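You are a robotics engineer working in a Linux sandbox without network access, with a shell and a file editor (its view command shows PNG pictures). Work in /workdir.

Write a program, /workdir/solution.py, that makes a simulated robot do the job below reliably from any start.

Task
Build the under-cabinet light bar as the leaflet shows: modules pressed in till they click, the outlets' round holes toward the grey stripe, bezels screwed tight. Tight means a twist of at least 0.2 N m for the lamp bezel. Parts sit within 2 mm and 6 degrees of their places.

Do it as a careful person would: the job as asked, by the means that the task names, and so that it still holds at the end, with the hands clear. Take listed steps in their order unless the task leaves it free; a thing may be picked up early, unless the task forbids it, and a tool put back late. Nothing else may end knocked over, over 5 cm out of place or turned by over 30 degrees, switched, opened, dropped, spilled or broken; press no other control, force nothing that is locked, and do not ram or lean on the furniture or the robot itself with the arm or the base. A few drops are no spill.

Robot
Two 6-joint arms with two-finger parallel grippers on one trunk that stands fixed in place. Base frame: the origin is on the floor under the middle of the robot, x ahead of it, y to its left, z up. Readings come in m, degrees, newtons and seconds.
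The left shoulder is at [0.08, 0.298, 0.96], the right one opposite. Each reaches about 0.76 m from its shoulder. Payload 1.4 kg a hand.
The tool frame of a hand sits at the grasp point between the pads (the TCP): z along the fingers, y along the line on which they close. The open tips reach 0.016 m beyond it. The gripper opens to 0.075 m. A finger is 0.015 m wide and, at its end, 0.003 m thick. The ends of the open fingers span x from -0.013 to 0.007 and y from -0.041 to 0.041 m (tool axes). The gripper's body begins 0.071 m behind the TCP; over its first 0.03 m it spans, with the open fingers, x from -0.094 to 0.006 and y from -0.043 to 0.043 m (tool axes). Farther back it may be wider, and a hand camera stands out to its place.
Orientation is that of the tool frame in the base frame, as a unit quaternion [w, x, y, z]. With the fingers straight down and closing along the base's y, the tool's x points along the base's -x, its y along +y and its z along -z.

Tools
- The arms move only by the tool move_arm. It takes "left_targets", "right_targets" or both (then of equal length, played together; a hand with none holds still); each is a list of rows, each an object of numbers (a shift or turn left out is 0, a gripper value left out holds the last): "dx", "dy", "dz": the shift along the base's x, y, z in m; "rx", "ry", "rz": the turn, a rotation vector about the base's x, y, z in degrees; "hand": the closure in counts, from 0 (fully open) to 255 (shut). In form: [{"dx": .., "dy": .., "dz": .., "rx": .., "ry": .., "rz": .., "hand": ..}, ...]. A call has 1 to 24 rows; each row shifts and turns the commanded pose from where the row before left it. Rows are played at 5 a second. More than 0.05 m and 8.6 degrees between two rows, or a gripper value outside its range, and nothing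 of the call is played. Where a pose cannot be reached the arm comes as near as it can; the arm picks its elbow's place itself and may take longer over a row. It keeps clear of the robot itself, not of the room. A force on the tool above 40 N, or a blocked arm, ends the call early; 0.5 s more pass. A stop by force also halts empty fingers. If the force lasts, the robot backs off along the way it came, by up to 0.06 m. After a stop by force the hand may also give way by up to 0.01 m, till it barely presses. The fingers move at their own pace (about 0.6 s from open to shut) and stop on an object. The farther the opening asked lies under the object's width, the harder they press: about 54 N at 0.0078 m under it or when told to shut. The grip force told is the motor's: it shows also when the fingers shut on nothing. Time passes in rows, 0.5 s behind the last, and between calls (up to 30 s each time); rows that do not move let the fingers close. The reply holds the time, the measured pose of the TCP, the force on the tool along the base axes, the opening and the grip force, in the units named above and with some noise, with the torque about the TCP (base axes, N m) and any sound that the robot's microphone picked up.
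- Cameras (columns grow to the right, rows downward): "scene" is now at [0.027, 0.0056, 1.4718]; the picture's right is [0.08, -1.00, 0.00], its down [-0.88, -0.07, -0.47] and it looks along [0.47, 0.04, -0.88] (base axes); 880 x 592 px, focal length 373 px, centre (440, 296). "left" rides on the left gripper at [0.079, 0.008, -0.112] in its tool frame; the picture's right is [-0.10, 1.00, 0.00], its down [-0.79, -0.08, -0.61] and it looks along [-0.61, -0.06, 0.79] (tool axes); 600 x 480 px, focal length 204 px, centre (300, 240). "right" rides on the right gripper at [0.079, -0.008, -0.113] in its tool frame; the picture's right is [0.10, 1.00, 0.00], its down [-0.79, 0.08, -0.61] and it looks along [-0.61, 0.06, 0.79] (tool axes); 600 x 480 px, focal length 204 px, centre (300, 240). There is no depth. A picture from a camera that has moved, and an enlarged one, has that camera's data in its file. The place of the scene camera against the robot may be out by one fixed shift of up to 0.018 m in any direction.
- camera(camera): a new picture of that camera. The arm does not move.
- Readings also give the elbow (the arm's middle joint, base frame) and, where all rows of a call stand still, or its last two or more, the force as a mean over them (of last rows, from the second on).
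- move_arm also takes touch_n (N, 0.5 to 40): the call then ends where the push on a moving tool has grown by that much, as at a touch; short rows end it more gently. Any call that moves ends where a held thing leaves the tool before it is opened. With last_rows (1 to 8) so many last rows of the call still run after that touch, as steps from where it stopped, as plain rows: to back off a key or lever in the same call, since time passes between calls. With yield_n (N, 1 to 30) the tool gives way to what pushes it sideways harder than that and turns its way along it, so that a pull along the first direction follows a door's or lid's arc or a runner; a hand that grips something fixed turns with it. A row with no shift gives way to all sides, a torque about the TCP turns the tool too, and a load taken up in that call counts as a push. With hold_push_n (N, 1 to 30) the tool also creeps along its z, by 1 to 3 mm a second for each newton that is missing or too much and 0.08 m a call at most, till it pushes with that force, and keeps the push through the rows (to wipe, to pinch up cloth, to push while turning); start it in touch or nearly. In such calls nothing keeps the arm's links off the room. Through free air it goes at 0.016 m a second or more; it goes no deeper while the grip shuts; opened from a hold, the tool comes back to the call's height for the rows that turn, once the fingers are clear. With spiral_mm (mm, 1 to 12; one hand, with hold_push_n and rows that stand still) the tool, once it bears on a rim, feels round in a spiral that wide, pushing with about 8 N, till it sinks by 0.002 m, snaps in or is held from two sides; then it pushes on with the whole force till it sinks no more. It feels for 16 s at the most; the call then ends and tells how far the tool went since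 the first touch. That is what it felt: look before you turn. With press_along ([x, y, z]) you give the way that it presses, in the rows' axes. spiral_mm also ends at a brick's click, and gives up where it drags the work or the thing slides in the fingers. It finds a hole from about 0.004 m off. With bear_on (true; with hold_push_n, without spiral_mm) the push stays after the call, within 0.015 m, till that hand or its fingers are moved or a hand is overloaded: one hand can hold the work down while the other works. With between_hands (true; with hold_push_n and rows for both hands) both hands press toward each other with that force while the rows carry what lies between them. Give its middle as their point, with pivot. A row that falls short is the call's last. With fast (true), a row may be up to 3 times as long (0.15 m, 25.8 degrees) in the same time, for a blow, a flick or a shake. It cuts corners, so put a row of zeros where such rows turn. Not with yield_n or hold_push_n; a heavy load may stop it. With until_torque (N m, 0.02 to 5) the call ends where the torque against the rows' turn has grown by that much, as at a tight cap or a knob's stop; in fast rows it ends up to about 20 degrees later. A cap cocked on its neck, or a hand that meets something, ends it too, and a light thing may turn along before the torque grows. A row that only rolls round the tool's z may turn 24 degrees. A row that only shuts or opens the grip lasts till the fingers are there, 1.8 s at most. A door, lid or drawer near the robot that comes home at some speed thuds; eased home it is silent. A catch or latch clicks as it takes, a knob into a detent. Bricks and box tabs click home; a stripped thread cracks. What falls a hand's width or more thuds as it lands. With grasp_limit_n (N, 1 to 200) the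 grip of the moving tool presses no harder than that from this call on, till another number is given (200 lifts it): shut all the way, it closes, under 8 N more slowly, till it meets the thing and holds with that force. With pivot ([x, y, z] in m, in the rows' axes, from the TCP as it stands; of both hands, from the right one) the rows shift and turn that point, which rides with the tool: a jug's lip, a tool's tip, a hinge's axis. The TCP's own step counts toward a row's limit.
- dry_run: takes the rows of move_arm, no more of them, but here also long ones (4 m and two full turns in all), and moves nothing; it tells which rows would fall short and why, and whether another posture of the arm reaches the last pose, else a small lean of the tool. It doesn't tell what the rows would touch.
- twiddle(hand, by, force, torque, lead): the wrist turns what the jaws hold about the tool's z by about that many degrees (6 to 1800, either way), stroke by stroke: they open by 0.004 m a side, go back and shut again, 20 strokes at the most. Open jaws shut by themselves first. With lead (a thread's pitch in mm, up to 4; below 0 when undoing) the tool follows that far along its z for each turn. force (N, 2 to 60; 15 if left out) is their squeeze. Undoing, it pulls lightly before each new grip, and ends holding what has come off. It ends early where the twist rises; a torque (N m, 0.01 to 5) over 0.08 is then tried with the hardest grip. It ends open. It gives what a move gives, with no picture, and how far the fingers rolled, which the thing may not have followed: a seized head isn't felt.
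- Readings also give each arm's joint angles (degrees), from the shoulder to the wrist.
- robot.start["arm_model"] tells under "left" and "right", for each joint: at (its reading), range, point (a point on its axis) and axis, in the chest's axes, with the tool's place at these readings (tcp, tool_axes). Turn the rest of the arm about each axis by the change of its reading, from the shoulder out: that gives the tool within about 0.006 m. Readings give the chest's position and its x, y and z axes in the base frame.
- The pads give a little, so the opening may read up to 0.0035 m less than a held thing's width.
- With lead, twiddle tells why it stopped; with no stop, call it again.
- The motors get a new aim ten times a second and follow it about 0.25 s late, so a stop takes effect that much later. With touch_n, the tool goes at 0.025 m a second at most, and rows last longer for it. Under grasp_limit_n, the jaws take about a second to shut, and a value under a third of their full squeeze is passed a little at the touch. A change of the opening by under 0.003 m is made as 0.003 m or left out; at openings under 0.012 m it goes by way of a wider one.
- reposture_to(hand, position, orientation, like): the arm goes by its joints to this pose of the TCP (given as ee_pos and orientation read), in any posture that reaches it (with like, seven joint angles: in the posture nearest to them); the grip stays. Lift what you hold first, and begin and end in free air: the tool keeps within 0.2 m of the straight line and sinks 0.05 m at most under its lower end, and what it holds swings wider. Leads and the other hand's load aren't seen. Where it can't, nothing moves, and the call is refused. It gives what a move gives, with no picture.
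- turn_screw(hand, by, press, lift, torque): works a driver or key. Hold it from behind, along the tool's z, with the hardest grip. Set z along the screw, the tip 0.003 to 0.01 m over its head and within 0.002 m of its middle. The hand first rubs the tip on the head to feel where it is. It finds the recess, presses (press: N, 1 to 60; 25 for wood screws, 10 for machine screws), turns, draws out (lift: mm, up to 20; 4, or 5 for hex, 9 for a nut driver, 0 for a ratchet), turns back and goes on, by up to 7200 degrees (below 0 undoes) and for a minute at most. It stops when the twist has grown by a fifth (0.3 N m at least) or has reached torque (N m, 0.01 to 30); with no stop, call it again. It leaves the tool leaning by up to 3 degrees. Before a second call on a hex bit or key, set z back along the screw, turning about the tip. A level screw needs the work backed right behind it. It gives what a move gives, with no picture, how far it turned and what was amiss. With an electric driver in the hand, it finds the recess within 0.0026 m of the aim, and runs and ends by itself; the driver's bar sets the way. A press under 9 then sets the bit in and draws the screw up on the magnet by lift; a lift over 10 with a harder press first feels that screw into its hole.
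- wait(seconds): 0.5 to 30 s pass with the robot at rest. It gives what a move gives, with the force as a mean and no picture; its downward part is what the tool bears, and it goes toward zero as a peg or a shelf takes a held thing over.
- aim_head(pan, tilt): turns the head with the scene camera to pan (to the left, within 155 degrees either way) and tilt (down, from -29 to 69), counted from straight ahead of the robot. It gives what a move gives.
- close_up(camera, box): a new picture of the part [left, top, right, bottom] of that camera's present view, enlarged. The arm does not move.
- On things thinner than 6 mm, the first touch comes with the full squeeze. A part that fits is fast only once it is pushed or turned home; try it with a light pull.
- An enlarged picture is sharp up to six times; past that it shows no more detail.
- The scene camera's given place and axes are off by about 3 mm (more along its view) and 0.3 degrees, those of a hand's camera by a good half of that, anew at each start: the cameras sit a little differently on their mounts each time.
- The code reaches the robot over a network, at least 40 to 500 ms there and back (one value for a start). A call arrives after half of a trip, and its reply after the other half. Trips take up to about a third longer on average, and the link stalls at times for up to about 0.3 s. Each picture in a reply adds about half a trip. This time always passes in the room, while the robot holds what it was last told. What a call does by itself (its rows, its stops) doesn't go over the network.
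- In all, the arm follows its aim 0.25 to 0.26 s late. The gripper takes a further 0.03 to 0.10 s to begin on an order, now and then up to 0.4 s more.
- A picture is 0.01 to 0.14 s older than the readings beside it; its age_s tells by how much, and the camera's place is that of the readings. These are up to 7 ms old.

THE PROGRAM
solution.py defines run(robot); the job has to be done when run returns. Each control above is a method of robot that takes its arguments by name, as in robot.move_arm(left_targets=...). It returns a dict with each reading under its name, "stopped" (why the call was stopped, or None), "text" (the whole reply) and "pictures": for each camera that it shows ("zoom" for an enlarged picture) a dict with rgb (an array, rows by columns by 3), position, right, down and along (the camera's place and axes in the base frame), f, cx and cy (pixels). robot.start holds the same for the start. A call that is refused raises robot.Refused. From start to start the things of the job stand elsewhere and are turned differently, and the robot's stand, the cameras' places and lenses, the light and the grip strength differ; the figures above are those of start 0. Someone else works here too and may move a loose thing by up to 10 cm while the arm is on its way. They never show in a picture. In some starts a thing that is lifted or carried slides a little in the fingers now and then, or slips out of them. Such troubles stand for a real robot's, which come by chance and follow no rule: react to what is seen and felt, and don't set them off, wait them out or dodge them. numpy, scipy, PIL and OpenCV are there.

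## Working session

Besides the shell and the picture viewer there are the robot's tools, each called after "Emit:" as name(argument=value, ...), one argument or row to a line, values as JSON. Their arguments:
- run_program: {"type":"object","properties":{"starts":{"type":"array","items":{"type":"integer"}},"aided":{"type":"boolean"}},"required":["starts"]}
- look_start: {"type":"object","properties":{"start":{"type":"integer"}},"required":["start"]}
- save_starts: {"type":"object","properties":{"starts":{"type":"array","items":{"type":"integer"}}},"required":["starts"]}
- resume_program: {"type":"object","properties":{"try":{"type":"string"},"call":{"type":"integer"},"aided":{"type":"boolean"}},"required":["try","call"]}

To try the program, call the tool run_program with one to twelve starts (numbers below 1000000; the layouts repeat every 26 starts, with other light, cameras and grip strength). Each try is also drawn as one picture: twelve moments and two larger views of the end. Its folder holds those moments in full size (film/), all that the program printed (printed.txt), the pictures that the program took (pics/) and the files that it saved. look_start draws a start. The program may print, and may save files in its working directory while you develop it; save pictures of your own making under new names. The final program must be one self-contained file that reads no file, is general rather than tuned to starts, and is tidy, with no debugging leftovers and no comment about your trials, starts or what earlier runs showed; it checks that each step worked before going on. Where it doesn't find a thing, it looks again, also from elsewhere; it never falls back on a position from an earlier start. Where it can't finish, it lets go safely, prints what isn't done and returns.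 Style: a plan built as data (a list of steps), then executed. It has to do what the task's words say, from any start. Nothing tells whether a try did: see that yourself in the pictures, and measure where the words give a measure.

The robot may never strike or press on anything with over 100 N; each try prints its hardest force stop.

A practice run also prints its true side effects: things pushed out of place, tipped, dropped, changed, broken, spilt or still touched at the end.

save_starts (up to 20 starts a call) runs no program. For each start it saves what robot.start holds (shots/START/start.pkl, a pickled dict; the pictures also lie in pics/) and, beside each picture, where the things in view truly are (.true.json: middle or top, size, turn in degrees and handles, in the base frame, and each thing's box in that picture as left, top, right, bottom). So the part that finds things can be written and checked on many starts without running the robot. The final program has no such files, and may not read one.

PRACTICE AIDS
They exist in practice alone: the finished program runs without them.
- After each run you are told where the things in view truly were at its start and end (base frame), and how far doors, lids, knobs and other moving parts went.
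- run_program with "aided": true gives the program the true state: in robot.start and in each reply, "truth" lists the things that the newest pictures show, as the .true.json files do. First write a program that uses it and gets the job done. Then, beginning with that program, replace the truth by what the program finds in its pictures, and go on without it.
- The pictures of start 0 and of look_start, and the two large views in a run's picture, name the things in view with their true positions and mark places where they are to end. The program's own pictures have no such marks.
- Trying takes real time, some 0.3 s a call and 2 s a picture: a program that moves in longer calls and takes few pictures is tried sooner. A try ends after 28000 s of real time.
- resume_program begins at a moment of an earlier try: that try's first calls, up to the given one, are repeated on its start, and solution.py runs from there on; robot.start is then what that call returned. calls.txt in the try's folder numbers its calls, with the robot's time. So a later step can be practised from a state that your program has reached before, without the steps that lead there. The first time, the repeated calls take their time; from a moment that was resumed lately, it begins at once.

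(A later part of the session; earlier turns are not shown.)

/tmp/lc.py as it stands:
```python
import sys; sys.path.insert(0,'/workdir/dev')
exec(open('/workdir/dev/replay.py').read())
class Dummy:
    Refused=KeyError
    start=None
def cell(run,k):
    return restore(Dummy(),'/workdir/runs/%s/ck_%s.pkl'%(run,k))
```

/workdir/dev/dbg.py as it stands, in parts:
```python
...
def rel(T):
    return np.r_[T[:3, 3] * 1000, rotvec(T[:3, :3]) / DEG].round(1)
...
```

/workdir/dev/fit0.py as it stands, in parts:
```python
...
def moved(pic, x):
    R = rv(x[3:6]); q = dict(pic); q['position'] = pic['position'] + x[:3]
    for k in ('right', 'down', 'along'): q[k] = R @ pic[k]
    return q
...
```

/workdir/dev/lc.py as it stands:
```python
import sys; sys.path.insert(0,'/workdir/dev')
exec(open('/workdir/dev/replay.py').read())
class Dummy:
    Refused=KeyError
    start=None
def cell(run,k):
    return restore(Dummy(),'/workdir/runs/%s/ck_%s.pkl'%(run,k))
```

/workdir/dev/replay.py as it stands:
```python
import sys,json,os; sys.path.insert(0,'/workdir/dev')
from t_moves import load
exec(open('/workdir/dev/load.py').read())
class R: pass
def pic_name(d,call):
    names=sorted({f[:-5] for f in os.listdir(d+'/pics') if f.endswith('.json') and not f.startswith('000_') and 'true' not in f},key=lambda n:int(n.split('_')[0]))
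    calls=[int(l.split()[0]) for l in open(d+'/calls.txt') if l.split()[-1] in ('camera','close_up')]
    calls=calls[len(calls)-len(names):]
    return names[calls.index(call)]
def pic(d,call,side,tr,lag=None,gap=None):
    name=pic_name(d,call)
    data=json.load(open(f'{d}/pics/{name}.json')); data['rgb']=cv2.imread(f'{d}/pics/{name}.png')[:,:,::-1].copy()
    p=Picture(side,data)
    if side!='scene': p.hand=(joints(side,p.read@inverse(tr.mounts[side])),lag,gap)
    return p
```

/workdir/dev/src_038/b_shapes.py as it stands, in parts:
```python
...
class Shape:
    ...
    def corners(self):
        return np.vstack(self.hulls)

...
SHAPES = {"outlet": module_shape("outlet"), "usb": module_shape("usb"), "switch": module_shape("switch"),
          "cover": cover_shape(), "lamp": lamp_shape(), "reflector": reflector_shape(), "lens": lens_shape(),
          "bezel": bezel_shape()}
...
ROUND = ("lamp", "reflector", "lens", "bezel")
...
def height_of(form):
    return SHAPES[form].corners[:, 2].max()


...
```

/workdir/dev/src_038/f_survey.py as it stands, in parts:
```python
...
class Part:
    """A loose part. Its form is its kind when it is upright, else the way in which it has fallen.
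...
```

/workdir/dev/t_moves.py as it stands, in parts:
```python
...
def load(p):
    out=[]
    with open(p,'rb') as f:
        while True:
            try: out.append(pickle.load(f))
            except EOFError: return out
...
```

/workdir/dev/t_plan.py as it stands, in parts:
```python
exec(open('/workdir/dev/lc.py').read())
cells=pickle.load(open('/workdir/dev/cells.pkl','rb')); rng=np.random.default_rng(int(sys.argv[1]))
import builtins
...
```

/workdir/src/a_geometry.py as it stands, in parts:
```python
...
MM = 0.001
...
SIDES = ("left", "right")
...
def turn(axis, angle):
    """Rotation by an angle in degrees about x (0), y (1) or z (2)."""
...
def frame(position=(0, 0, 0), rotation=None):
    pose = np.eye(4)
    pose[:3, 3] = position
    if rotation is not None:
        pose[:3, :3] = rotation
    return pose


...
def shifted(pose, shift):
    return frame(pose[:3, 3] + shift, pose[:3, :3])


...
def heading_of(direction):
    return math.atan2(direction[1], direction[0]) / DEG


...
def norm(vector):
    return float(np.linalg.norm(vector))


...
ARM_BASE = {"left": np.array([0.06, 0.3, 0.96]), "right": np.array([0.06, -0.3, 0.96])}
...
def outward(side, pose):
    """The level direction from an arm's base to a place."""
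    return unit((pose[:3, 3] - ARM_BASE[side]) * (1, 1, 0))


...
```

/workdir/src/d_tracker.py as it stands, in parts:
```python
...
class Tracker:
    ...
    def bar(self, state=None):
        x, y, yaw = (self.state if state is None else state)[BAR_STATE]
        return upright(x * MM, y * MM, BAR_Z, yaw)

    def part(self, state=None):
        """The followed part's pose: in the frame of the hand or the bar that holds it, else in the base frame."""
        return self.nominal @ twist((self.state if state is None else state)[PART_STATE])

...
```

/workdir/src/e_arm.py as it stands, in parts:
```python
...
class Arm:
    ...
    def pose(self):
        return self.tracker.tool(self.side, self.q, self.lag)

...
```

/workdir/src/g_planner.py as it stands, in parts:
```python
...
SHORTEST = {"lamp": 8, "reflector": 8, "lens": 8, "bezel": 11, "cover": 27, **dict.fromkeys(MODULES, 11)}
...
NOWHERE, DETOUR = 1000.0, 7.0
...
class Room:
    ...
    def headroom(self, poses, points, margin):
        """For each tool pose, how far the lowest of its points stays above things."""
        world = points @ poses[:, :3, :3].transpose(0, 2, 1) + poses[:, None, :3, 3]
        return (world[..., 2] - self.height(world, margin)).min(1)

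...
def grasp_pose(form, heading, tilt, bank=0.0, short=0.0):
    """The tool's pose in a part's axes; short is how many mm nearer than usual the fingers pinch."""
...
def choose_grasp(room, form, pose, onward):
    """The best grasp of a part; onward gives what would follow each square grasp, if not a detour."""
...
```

```bash
cd /workdir && cat > /tmp/t_thr.py <<'E'
exec(open('/workdir/dev/lc.py').read())
cells=pickle.load(open('/workdir/dev/cells.pkl','rb'))
def log(*a): pass
for k in ROUND: SHORTEST[k]=0.01
anyhow=dict.fromkeys(SIDES,0)
for s in sorted(cells):
    if s%2!=int(sys.argv[1]): continue
    name,st,cov,M=cells[s]; c=cell(name,0); tr=c.tracker; tr.state,tr.cov=st.copy(),cov
    c.parts=[Part(p.kind,M@p.pose,checked=True) for p in c.parts]; c.mishaps=[]; c.leaflet=M@c.leaflet; msg=[]
    for p in c.parts:
        d=min(norm(p.pose[:2,3]-ARM_BASE[a][:2]) for a in SIDES)
        if d<0.64: continue
        c2=copy.copy(c); c2.parts=[q for q in c.parts if q.pose[0,3]>tr.bar()[0,3] and (q.kind==p.kind or [x.kind for x in c.plan].index(q.kind)>[x.kind for x in c.plan].index(p.kind)) ]
        room=c2.room(p); thr=None
        for sh in (10,5,0,-5,-10,-15,-20,-25,-30):
            room.shifts={a:np.array([sh*MM,0,0]) for a in SIDES}
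            g=choose_grasp(room,p.form,p.pose,anyhow)
            if g.cost<NOWHERE: thr=sh
        if thr!=-30: msg.append('%s(%d,%d) d=%d thr=%s'%(p.kind,*p.pose[:2,3]*1000,d*1000,thr))
    print(s,st[[57,60]],*msg,sep=' | ',flush=True)
E
(python /tmp/t_thr.py 0 > /tmp/p1.txt 2>&1 &) ; python /tmp/t_thr.py 1 > /tmp/p2.txt 2>&1; sleep 15; cat /tmp/p1.txt /tmp/p2.txt | sort -n
```

```text
0 | [-4.4  1.3]
1 | [12.  -9.9]
2 | [-10.   4.]
3 | [-1.3  9.6] | usb(750,-146) d=707 thr=-25
4 | [-13.6   0.8]
5 | [2.8 3. ] | lens(769,-357) d=711 thr=0
6 | [16.1  7.8]
7 | [ -5.4 -15.5] | bezel(686,-20) d=686 thr=-15
8 | [ 4.8 -8.4] | bezel(687,-51) d=674 thr=-20 | bezel(768,322) d=708 thr=-15
9 | [  3.8 -13.9]
10 | [-26.9  -4.2] | bezel(679,-5) d=686 thr=-15 | bezel(767,195) d=715 thr=-15
11 | [-1.9 -2. ]
12 | [11.  16.9] | lens(704,-26) d=700 thr=-10
```

```bash
cd /workdir; cat > /tmp/t_sw.py <<'E'
exec(open('/workdir/dev/lc.py').read())
cells=pickle.load(open('/workdir/dev/cells.pkl','rb'))
def log(*a): pass
for k in ROUND: SHORTEST[k]=0.01
anyhow=dict.fromkeys(SIDES,0)
def sweeps(room, part):
    radius=np.ptp(SHAPES[part.form].corners[:,0])/2; out=[]
    tilts=np.arange(30,61,3); holds=np.array([grasp_pose('cover',0,t,0,27) for t in tilts])
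    for side,turned in itertools.product(SIDES,(*range(-45,-9,5),*range(15,46,5))):
        away=outward(side,part.pose); axes=turn(2,heading_of(away)+turned); push=np.sign(turned)*axes[:,1]
        start=frame(part.pose[:3,3]-push*(radius+12*MM)-axes[:,0]*32*MM+(0,0,height_of(part.form)/3),axes)
        cost=room.cost(side,start@holds,15*MM)
        for length in np.arange(0.01,0.071,0.01):
            end=shifted(start,push*(length+4*MM)); moved=shifted(part.pose,push*length)
            cost=np.maximum(cost,room.cost(side,end@holds,15*MM))
            if room.headroom(moved[None],SHAPES[part.form].corners,4)[0]<-1*MM or room.headroom(np.array([start,end]),SHAPES['cover'].corners,4).min()<0 or cost.min()>=NOWHERE: break
            gain=norm((part.pose[:2,3]-ARM_BASE[side][:2]))-norm((moved[:2,3]-ARM_BASE[side][:2]))
            out.append((round(gain*1000),side[0],turned,round(length*1000),int(tilts[cost.argmin()]),round(cost.min())))
    return sorted(out,reverse=True)
for s in (3,5,7,8,10,12):
    name,st,cov,M=cells[s]; c=cell(name,0); tr=c.tracker; tr.state,tr.cov=st.copy(),cov
    c.parts=[Part(p.kind,M@p.pose,checked=True) for p in c.parts]; c.mishaps=[]; c.leaflet=M@c.leaflet
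    for p in c.parts:
        d=min(norm(p.pose[:2,3]-ARM_BASE[a][:2]) for a in SIDES)
        if d<0.672: continue
        room=c.room(p)
        for sh in (-10,-20,-30):
            room.shifts={a:np.array([sh*MM,0,0]) for a in SIDES}
            print(s,p.kind,rel(p.pose)[:2],round(d*1000),sh,'%.0f'%choose_grasp(room,p.form,p.pose,anyhow).cost,sweeps(room,p)[:3],flush=True)
E
python /tmp/t_sw.py
```

```text
3 usb [ 750.6 -146.7] 707 -10 21 [(24, 'r', 30, 50, 60, 4), (20, 'r', 25, 50, 60, 1), (19, 'r', 30, 40, 60, 4)]
3 usb [ 750.6 -146.7] 707 -20 27 [(20, 'r', 25, 50, 60, 3), (16, 'r', 25, 40, 60, 3), (16, 'r', 20, 50, 60, 2)]
3 usb [ 750.6 -146.7] 707 -30 1013 [(16, 'r', 20, 50, 60, 3), (13, 'r', 20, 40, 60, 3), (11, 'r', 15, 50, 60, 2)]
5 lens [ 769.6 -357.4] 712 -10 1013 [(10, 'r', 30, 20, 60, 9), (8, 'r', 25, 20, 57, 2), (7, 'r', 20, 20, 57, 0)]
5 lens [ 769.6 -357.4] 712 -20 1013 [(8, 'r', 25, 20, 60, 7), (7, 'r', 20, 20, 57, 2), (5, 'r', 15, 20, 57, 0)]
5 lens [ 769.6 -357.4] 712 -30 1013 [(7, 'r', 20, 20, 60, 7), (5, 'r', 15, 20, 57, 3), (3, 'r', 20, 10, 60, 7)]
5 bezel [731.3 170.8] 684 -10 4 [(27, 'l', 25, 70, 51, 5), (23, 'l', 25, 60, 51, 5), (21, 'l', 20, 70, 48, 2)]
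5 bezel [731.3 170.8] 684 -20 15 [(27, 'l', 25, 70, 51, 14), (23, 'l', 25, 60, 51, 14), (21, 'l', 20, 70, 51, 5)]
5 bezel [731.3 170.8] 684 -30 19 [(21, 'l', 20, 70, 51, 14), (18, 'l', 20, 60, 51, 14), (15, 'l', 20, 50, 51, 14)]
7 bezel [686.7 -20.1] 686 -10 15 [(13, 'l', -20, 40, 51, 6), (10, 'l', -20, 30, 51, 6), (7, 'l', -15, 30, 48, 4)]
7 bezel [686.7 -20.1] 686 -20 1006 [(7, 'l', -15, 30, 51, 8), (5, 'l', -15, 20, 51, 8), (3, 'l', -10, 20, 51, 4)]
7 bezel [686.7 -20.1] 686 -30 1009 [(3, 'l', -10, 20, 51, 13), (2, 'l', -10, 10, 51, 13)]
8 bezel [687.2 -51.2] 675 -10 5 [(22, 'r', 35, 40, 60, 1), (20, 'r', 25, 50, 48, 1), (19, 'r', 30, 40, 54, 1)]
8 bezel [687.2 -51.2] 675 -20 19 [(22, 'r', 35, 40, 60, 11), (20, 'r', 25, 50, 51, 2), (19, 'r', 30, 40, 60, 2)]
8 bezel [687.2 -51.2] 675 -30 1006 [(20, 'r', 25, 50, 54, 5), (19, 'r', 30, 40, 60, 4), (16, 'r', 25, 40, 54, 5)]
8 bezel [768.5 322.8] 709 -10 19 [(27, 'l', -25, 70, 57, 4), (23, 'l', -25, 60, 57, 4), (21, 'l', 20, 70, 51, 15)]
8 bezel [768.5 322.8] 709 -20 1013 [(18, 'l', -20, 60, 57, 4), (16, 'l', -20, 50, 57, 4), (13, 'l', -15, 60, 54, 2)]
8 bezel [768.5 322.8] 709 -30 1013 [(13, 'l', -15, 60, 57, 5), (11, 'l', -15, 50, 57, 5), (9, 'l', -15, 40, 57, 5)]
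10 bezel [679.9  -5.1] 686 -10 16 [(7, 'r', 15, 30, 45, 1), (5, 'r', 15, 20, 45, 1), (3, 'r', 15, 10, 45, 1)]
10 bezel [679.9  -5.1] 686 -20 1006 [(7, 'r', 15, 30, 48, 2), (5, 'r', 15, 20, 48, 2), (3, 'r', 15, 10, 48, 2)]
10 bezel [679.9  -5.1] 686 -30 1008 [(7, 'r', 15, 30, 51, 6), (5, 'r', 15, 20, 51, 6), (3, 'r', 15, 10, 51, 6)]
10 bezel [767.5 195.8] 715 -10 17 [(15, 'l', 15, 70, 51, 6), (13, 'l', 15, 60, 51, 6), (11, 'l', 15, 50, 51, 6)]
10 bezel [767.5 195.8] 715 -20 1013 [(5, 'l', -15, 20, 57, 3), (3, 'l', -10, 20, 57, 1), (3, 'l', -15, 10, 57, 3)]
10 bezel [767.5 195.8] 715 -30 1013 [(3, 'l', -10, 20, 60, 2), (2, 'l', -10, 10, 60, 2)]
12 lens [704.4 -26.2] 700 -10 27 [(23, 'r', -25, 60, 51, 9), (21, 'r', -20, 70, 48, 5), (20, 'r', -25, 50, 51, 9)]
12 lens [704.4 -26.2] 700 -20 1013 [(21, 'r', -20, 70, 51, 8), (18, 'r', -20, 60, 51, 8), (15, 'r', -15, 70, 51, 5)]
12 lens [704.4 -26.2] 700 -30 1013 [(15, 'r', -15, 70, 51, 10), (13, 'r', -15, 60, 51, 10), (11, 'r', -15, 50, 51, 10)]
```

```bash
cd /workdir && python - <<'E'
s=open('/tmp/t_sw.py').read()
a=s.index('def sweeps'); b=s.index('for s in (3')
s=s[:a]+'''def sweeps(room, part):
    radius=np.ptp(SHAPES[part.form].corners[:,0])/2; out=[]
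    combos=list(itertools.product(np.arange(30,58,3),(-90,-80,-70,-60,-30,-20,-10,0,10,20,30,60,70,80,90)))
    corners=SHAPES['cover'].corners
    for side,turned in itertools.product(SIDES,(*range(-80,-9,5),*range(15,81,5))):
        away=outward(side,part.pose); axes=turn(2,heading_of(away)+turned); sg=np.sign(turned); push=sg*axes[:,1]
        planks=[]
        for t,roll in combos:
            r=corners@turn(0,roll).T
            planks.append(frame(part.pose[:3,3]-push*(radius+4*MM+(sg*r[:,1]).max())-axes[:,0]*30*MM+(0,0,height_of(part.form)/3-r[:,2].min()),axes@turn(0,roll)))
        planks=np.array(planks); tools=planks@np.array([grasp_pose('cover',0,t,0,27) for t,_ in combos])
        cost=room.cost(side,tools,15*MM)+NOWHERE*(room.headroom(planks,corners,4)<0)
        for length in np.arange(0.01,0.051,0.01):
            go=frame(push*(length+4*MM)); moved=shifted(part.pose,push*length)
            cost=np.maximum(cost,room.cost(side,go@tools,15*MM)+NOWHERE*(room.headroom(go@planks,corners,4)<0))
            if room.headroom(moved[None],SHAPES[part.form].corners,4)[0]<-1*MM or cost.min()>=NOWHERE: break
            gain=norm((part.pose[:2,3]-ARM_BASE[side][:2]))-norm((moved[:2,3]-ARM_BASE[side][:2]))
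            out.append((round(min(gain*1000,25)-cost.min()),round(gain*1000),side[0],turned,round(length*1000),*map(int,combos[cost.argmin()]),round(cost.min())))
    return sorted(out,reverse=True)
'''+s[b:].replace('(-10,-20,-30)','(-15,-30)')
open('/tmp/t_sw.py','w').write(s)
E
python /tmp/t_sw.py
```

```text
3 usb [ 750.6 -146.7] 707 -15 24 [(25, 27, 'r', 35, 50, 51, -30, 0), (24, 31, 'r', 40, 50, 54, -30, 1), (24, 25, 'r', 40, 40, 54, -30, 1)]
3 usb [ 750.6 -146.7] 707 -30 1013 [(23, 27, 'r', 35, 50, 57, -30, 2), (23, 24, 'r', 30, 50, 54, -30, 1), (22, 34, 'r', 60, 40, 36, -60, 3)]
5 lens [ 769.6 -357.4] 712 -15 1013 [(22, 36, 'r', 65, 40, 39, -60, 3), (22, 27, 'r', 65, 30, 39, -60, 3), (22, 26, 'r', 60, 30, 42, -60, 3)]
5 lens [ 769.6 -357.4] 712 -30 1013 [(20, 24, 'r', 55, 30, 48, -60, 5), (18, 26, 'r', 60, 30, 42, -60, 7), (17, 23, 'r', 50, 30, 54, -60, 5)]
5 bezel [731.3 170.8] 684 -15 10 [(25, 34, 'l', -45, 50, 51, 30, 0), (25, 31, 'l', -40, 50, 51, 30, 0), (25, 28, 'l', -45, 40, 51, 30, 0)]
5 bezel [731.3 170.8] 684 -30 19 [(24, 31, 'l', -40, 50, 54, 30, 1), (24, 27, 'l', -65, 30, 36, 60, 1), (24, 26, 'l', -60, 30, 48, 60, 1)]
7 bezel [686.7 -20.1] 686 -15 27 [(22, 25, 'l', -40, 40, 48, 30, 3), (20, 28, 'l', -70, 30, 30, 60, 5), (20, 22, 'l', -35, 40, 45, 30, 2)]
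7 bezel [686.7 -20.1] 686 -30 1009 [(13, 19, 'l', -30, 40, 48, 30, 6), (12, 16, 'l', -25, 40, 48, 30, 4), (11, 14, 'r', -45, 20, 54, 30, 3)]
8 bezel [687.2 -51.2] 675 -15 6 [(25, 28, 'r', 45, 40, 48, -30, 0), (25, 25, 'r', 40, 40, 57, -20, 0), (24, 28, 'r', -45, 40, 42, 30, 1)]
8 bezel [687.2 -51.2] 675 -30 1006 [(24, 25, 'r', 40, 40, 51, -30, 1), (24, 25, 'r', -40, 40, 48, 30, 1), (23, 28, 'r', 45, 40, 54, -30, 2)]
8 bezel [768.5 322.8] 709 -15 25 [(24, 27, 'l', -35, 50, 54, 30, 1), (23, 36, 'l', -65, 40, 30, 60, 2), (23, 34, 'l', -60, 40, 30, 60, 2)]
8 bezel [768.5 322.8] 709 -30 1013 [(22, 24, 'l', -30, 50, 54, 30, 2), (21, 24, 'l', -55, 30, 42, 60, 3), (20, 23, 'l', -50, 30, 42, 60, 3)]
10 bezel [679.9  -5.1] 686 -15 27 [(19, 23, 'l', 50, 30, 54, -30, 4), (16, 23, 'r', -50, 30, 48, 30, 7), (13, 14, 'l', 45, 20, 51, -30, 1)]
10 bezel [679.9  -5.1] 686 -30 1008 [(9, 14, 'l', 45, 20, 57, -30, 5), (2, 7, 'l', 45, 10, 57, -30, 5), (1, 7, 'r', 15, 30, 51, 0, 6)]
10 bezel [767.5 195.8] 715 -15 19 [(24, 43, 'l', -60, 50, 39, 60, 1), (24, 40, 'l', -55, 50, 42, 60, 1), (24, 38, 'l', -50, 50, 48, 60, 1)]
10 bezel [767.5 195.8] 715 -30 1013 [(24, 28, 'l', -45, 40, 48, 60, 1), (23, 34, 'l', -45, 50, 42, 60, 2), (23, 31, 'l', -40, 50, 42, 60, 2)]
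12 lens [704.4 -26.2] 700 -15 1007 [(23, 31, 'r', 40, 50, 45, -30, 2), (23, 27, 'r', -35, 50, 42, 30, 2), (23, 25, 'r', 40, 40, 45, -30, 2)]
12 lens [704.4 -26.2] 700 -30 1013 [(19, 34, 'r', 60, 40, 51, -60, 6), (19, 26, 'r', 60, 30, 51, -60, 6), (17, 45, 'r', 65, 50, 45, -60, 8)]
```

```bash
cd /workdir && python - <<'E'
s=open('/tmp/t_sw.py').read()
a=s.index('def sweeps'); b=s.index('for s in (3')
s=s[:a]+'''def sweeps(room, part, short, rolls):
    radius=np.ptp(SHAPES[part.form].corners[:,0])/2; out=[]; height=height_of(part.form)
    combos=list(itertools.product(np.arange(30,61,3),rolls))
    corners=SHAPES['cover'].corners
    for side,turned in itertools.product(SIDES,(*range(-80,-9,5),*range(15,81,5))):
        away=outward(side,part.pose); axes=turn(2,heading_of(away)+turned); sg=np.sign(turned); push=sg*axes[:,1]
        planks=[]
        for t,roll in combos:
            R=axes@turn(0,-sg*roll)
            planks.append(frame(part.pose[:3,3]-push*(radius+8*MM)+(0,0,max(3*MM,height-12*MM))-R@(np.array([32,sg*7.75,0])*MM),R))
        planks=np.array(planks); tools=planks@np.array([grasp_pose('cover',0,t,0,short) for t,_ in combos])
        cost=room.cost(side,tools,15*MM)+NOWHERE*(room.headroom(planks,corners,4)<0)
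        for length in np.arange(0.01,0.051,0.01):
            go=frame(push*(length+4*MM)); moved=shifted(part.pose,push*length)
            cost=np.maximum(cost,room.cost(side,go@tools,15*MM)+NOWHERE*(room.headroom(go@planks,corners,4)<0))
            if room.headroom(moved[None],SHAPES[part.form].corners,4)[0]<-1*MM or cost.min()>=NOWHERE: break
            gain=norm((part.pose[:2,3]-ARM_BASE[side][:2]))-norm((moved[:2,3]-ARM_BASE[side][:2]))
            out.append((round(min(gain*1000,25)-cost.min()),round(gain*1000),side[0],turned,round(length*1000),*map(int,combos[cost.argmin()]),round(cost.min())))
    return sorted(out,reverse=True)
'''+s[b:].replace("sweeps(room,p)[:3]","*[sweeps(room,p,a,b)[:1] for a,b in ((0,(35,)),(0,(45,)),(27,(35,)))]")
open('/tmp/t_sw.py','w').write(s)
E
python /tmp/t_sw.py
```

```text
3 usb [ 750.6 -146.7] 707 -15 24 [(25, 31, 'r', 40, 50, 54, 35, 0)] [(25, 31, 'r', 40, 50, 42, 45, 0)] [(25, 34, 'r', 45, 50, 51, 35, 0)]
3 usb [ 750.6 -146.7] 707 -30 1013 [(24, 27, 'r', 35, 50, 60, 35, 1)] [(24, 31, 'r', 40, 50, 51, 45, 1)] [(25, 27, 'r', 35, 50, 51, 35, 0)]
5 lens [ 769.6 -357.4] 712 -15 1013 [(14, 23, 'r', 50, 30, 57, 35, 8)] [(23, 24, 'r', 55, 30, 54, 45, 1)] [(22, 23, 'r', 50, 30, 54, 35, 1)]
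5 lens [ 769.6 -357.4] 712 -30 1013 [(4, 10, 'r', 30, 20, 54, 35, 6)] [(16, 23, 'r', 50, 30, 57, 45, 7)] [(12, 14, 'r', 45, 20, 57, 35, 2)]
5 bezel [731.3 170.8] 684 -15 10 [(25, 38, 'l', -50, 50, 57, 35, 0)] [(25, 40, 'l', -55, 50, 36, 45, 0)] [(25, 38, 'l', 50, 50, 42, 35, 0)]
5 bezel [731.3 170.8] 684 -30 19 [(25, 31, 'l', -40, 50, 57, 35, 0)] [(25, 34, 'l', -45, 50, 45, 45, 0)] [(25, 34, 'l', -45, 50, 57, 35, 0)]
7 bezel [686.7 -20.1] 686 -15 27 [(24, 25, 'l', -40, 40, 51, 35, 1)] [(25, 25, 'l', -40, 40, 45, 45, 0)] [(25, 25, 'l', -40, 40, 45, 35, 0)]
7 bezel [686.7 -20.1] 686 -30 1009 [(19, 22, 'l', -35, 40, 54, 35, 4)] [(24, 25, 'l', -40, 40, 48, 45, 1)] [(24, 25, 'l', -40, 40, 51, 35, 1)]
8 bezel [687.2 -51.2] 675 -15 6 [(25, 28, 'r', 45, 40, 42, 35, 0)] [(25, 34, 'r', -60, 40, 30, 45, 0)] [(25, 32, 'r', -55, 40, 39, 35, 0)]
8 bezel [687.2 -51.2] 675 -30 1006 [(25, 25, 'r', 40, 40, 48, 35, 0)] [(25, 28, 'r', 45, 40, 39, 45, 0)] [(25, 28, 'r', 45, 40, 54, 35, 0)]
8 bezel [768.5 322.8] 709 -15 25 [(25, 27, 'l', -35, 50, 57, 35, 0)] [(24, 38, 'l', -50, 50, 45, 45, 1)] [(25, 34, 'l', -45, 50, 54, 35, 0)]
8 bezel [768.5 322.8] 709 -30 1013 [(22, 27, 'l', -35, 50, 60, 35, 3)] [(24, 27, 'l', -35, 50, 51, 45, 1)] [(25, 27, 'l', -35, 50, 57, 35, 0)]
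10 bezel [679.9  -5.1] 686 -15 27 [(14, 16, 'r', -55, 20, 48, 35, 3)] [(24, 26, 'l', 60, 30, 39, 45, 1)] [(17, 26, 'l', 60, 30, 51, 35, 8)]
10 bezel [679.9  -5.1] 686 -30 1008 [(12, 13, 'r', 20, 40, 48, 35, 1)] [(19, 26, 'l', 60, 30, 45, 45, 6)] [(12, 13, 'r', 20, 40, 42, 35, 0)]
10 bezel [767.5 195.8] 715 -15 19 [(24, 31, 'l', -40, 50, 60, 35, 1)] [(25, 34, 'l', -45, 50, 57, 45, 0)] [(25, 31, 'l', -40, 50, 57, 35, 0)]
10 bezel [767.5 195.8] 715 -30 1013 [(7, 10, 'l', -30, 20, 60, 35, 3)] [(23, 31, 'l', -40, 50, 60, 45, 2)] [(23, 31, 'l', -40, 50, 60, 35, 2)]
12 lens [704.4 -26.2] 700 -15 1007 [(20, 31, 'r', -40, 50, 42, 35, 5)] [(23, 26, 'r', 60, 30, 39, 45, 2)] [(23, 27, 'r', -35, 50, 33, 35, 2)]
12 lens [704.4 -26.2] 700 -30 1013 [(-9, 6, 'r', 40, 10, 48, 35, 15)] [(12, 27, 'r', -35, 50, 39, 45, 13)] [(20, 24, 'r', -30, 50, 42, 35, 4)]
```

```bash
cd /workdir; wc -l src/*; cat /tmp/t_sw.py
```

```text
   171 src/a_geometry.py
   354 src/b_shapes.py
   110 src/c_vision.py
   240 src/d_tracker.py
   211 src/e_arm.py
   310 src/f_survey.py
   293 src/g_planner.py
   212 src/h_bench.py
   260 src/i_handler.py
   352 src/j_fitter.py
   158 src/k_main.py
  2671 total
exec(open('/workdir/dev/lc.py').read())
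cells=pickle.load(open('/workdir/dev/cells.pkl','rb'))
def log(*a): pass
for k in ROUND: SHORTEST[k]=0.01
anyhow=dict.fromkeys(SIDES,0)
def sweeps(room, part, short, rolls):
    radius=np.ptp(SHAPES[part.form].corners[:,0])/2; out=[]; height=height_of(part.form)
    combos=list(itertools.product(np.arange(30,61,3),rolls))
    corners=SHAPES['cover'].corners
    for side,turned in itertools.product(SIDES,(*range(-80,-9,5),*range(15,81,5))):
        away=outward(side,part.pose); axes=turn(2,heading_of(away)+turned); sg=np.sign(turned); push=sg*axes[:,1]
        planks=[]
        for t,roll in combos:
            R=axes@turn(0,-sg*roll)
            planks.append(frame(part.pose[:3,3]-push*(radius+8*MM)+(0,0,max(3*MM,height-12*MM))-R@(np.array([32,sg*7.75,0])*MM),R))
        planks=np.array(planks); tools=planks@np.array([grasp_pose('cover',0,t,0,short) for t,_ in combos])
        cost=room.cost(side,tools,15*MM)+NOWHERE*(room.headroom(planks,corners,4)<0)
        for length in np.arange(0.01,0.051,0.01):
            go=frame(push*(length+4*MM)); moved=shifted(part.pose,push*length)
            cost=np.maximum(cost,room.cost(side,go@tools,15*MM)+NOWHERE*(room.headroom(go@planks,corners,4)<0))
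            if room.headroom(moved[None],SHAPES[part.form].corners,4)[0]<-1*MM or cost.min()>=NOWHERE: break
            gain=norm((part.pose[:2,3]-ARM_BASE[side][:2]))-norm((moved[:2,3]-ARM_BASE[side][:2]))
            out.append((round(min(gain*1000,25)-cost.min()),round(gain*1000),side[0],turned,round(length*1000),*map(int,combos[cost.argmin()]),round(cost.min())))
    return sorted(out,reverse=True)
for s in (3,5,7,8,10,12):
    name,st,cov,M=cells[s]; c=cell(name,0); tr=c.tracker; tr.state,tr.cov=st.copy(),cov
    c.parts=[Part(p.kind,M@p.pose,checked=True) for p in c.parts]; c.mishaps=[]; c.leaflet=M@c.leaflet
    for p in c.parts:
        d=min(norm(p.pose[:2,3]-ARM_BASE[a][:2]) for a in SIDES)
        if d<0.672: continue
        room=c.room(p)
        for sh in (-15,-30):
            room.shifts={a:np.array([sh*MM,0,0]) for a in SIDES}
            print(s,p.kind,rel(p.pose)[:2],round(d*1000),sh,'%.0f'%choose_grasp(room,p.form,p.pose,anyhow).cost,*[sweeps(room,p,a,b)[:1] for a,b in ((0,(35,)),(0,(45,)),(27,(35,)))],flush=True)
```

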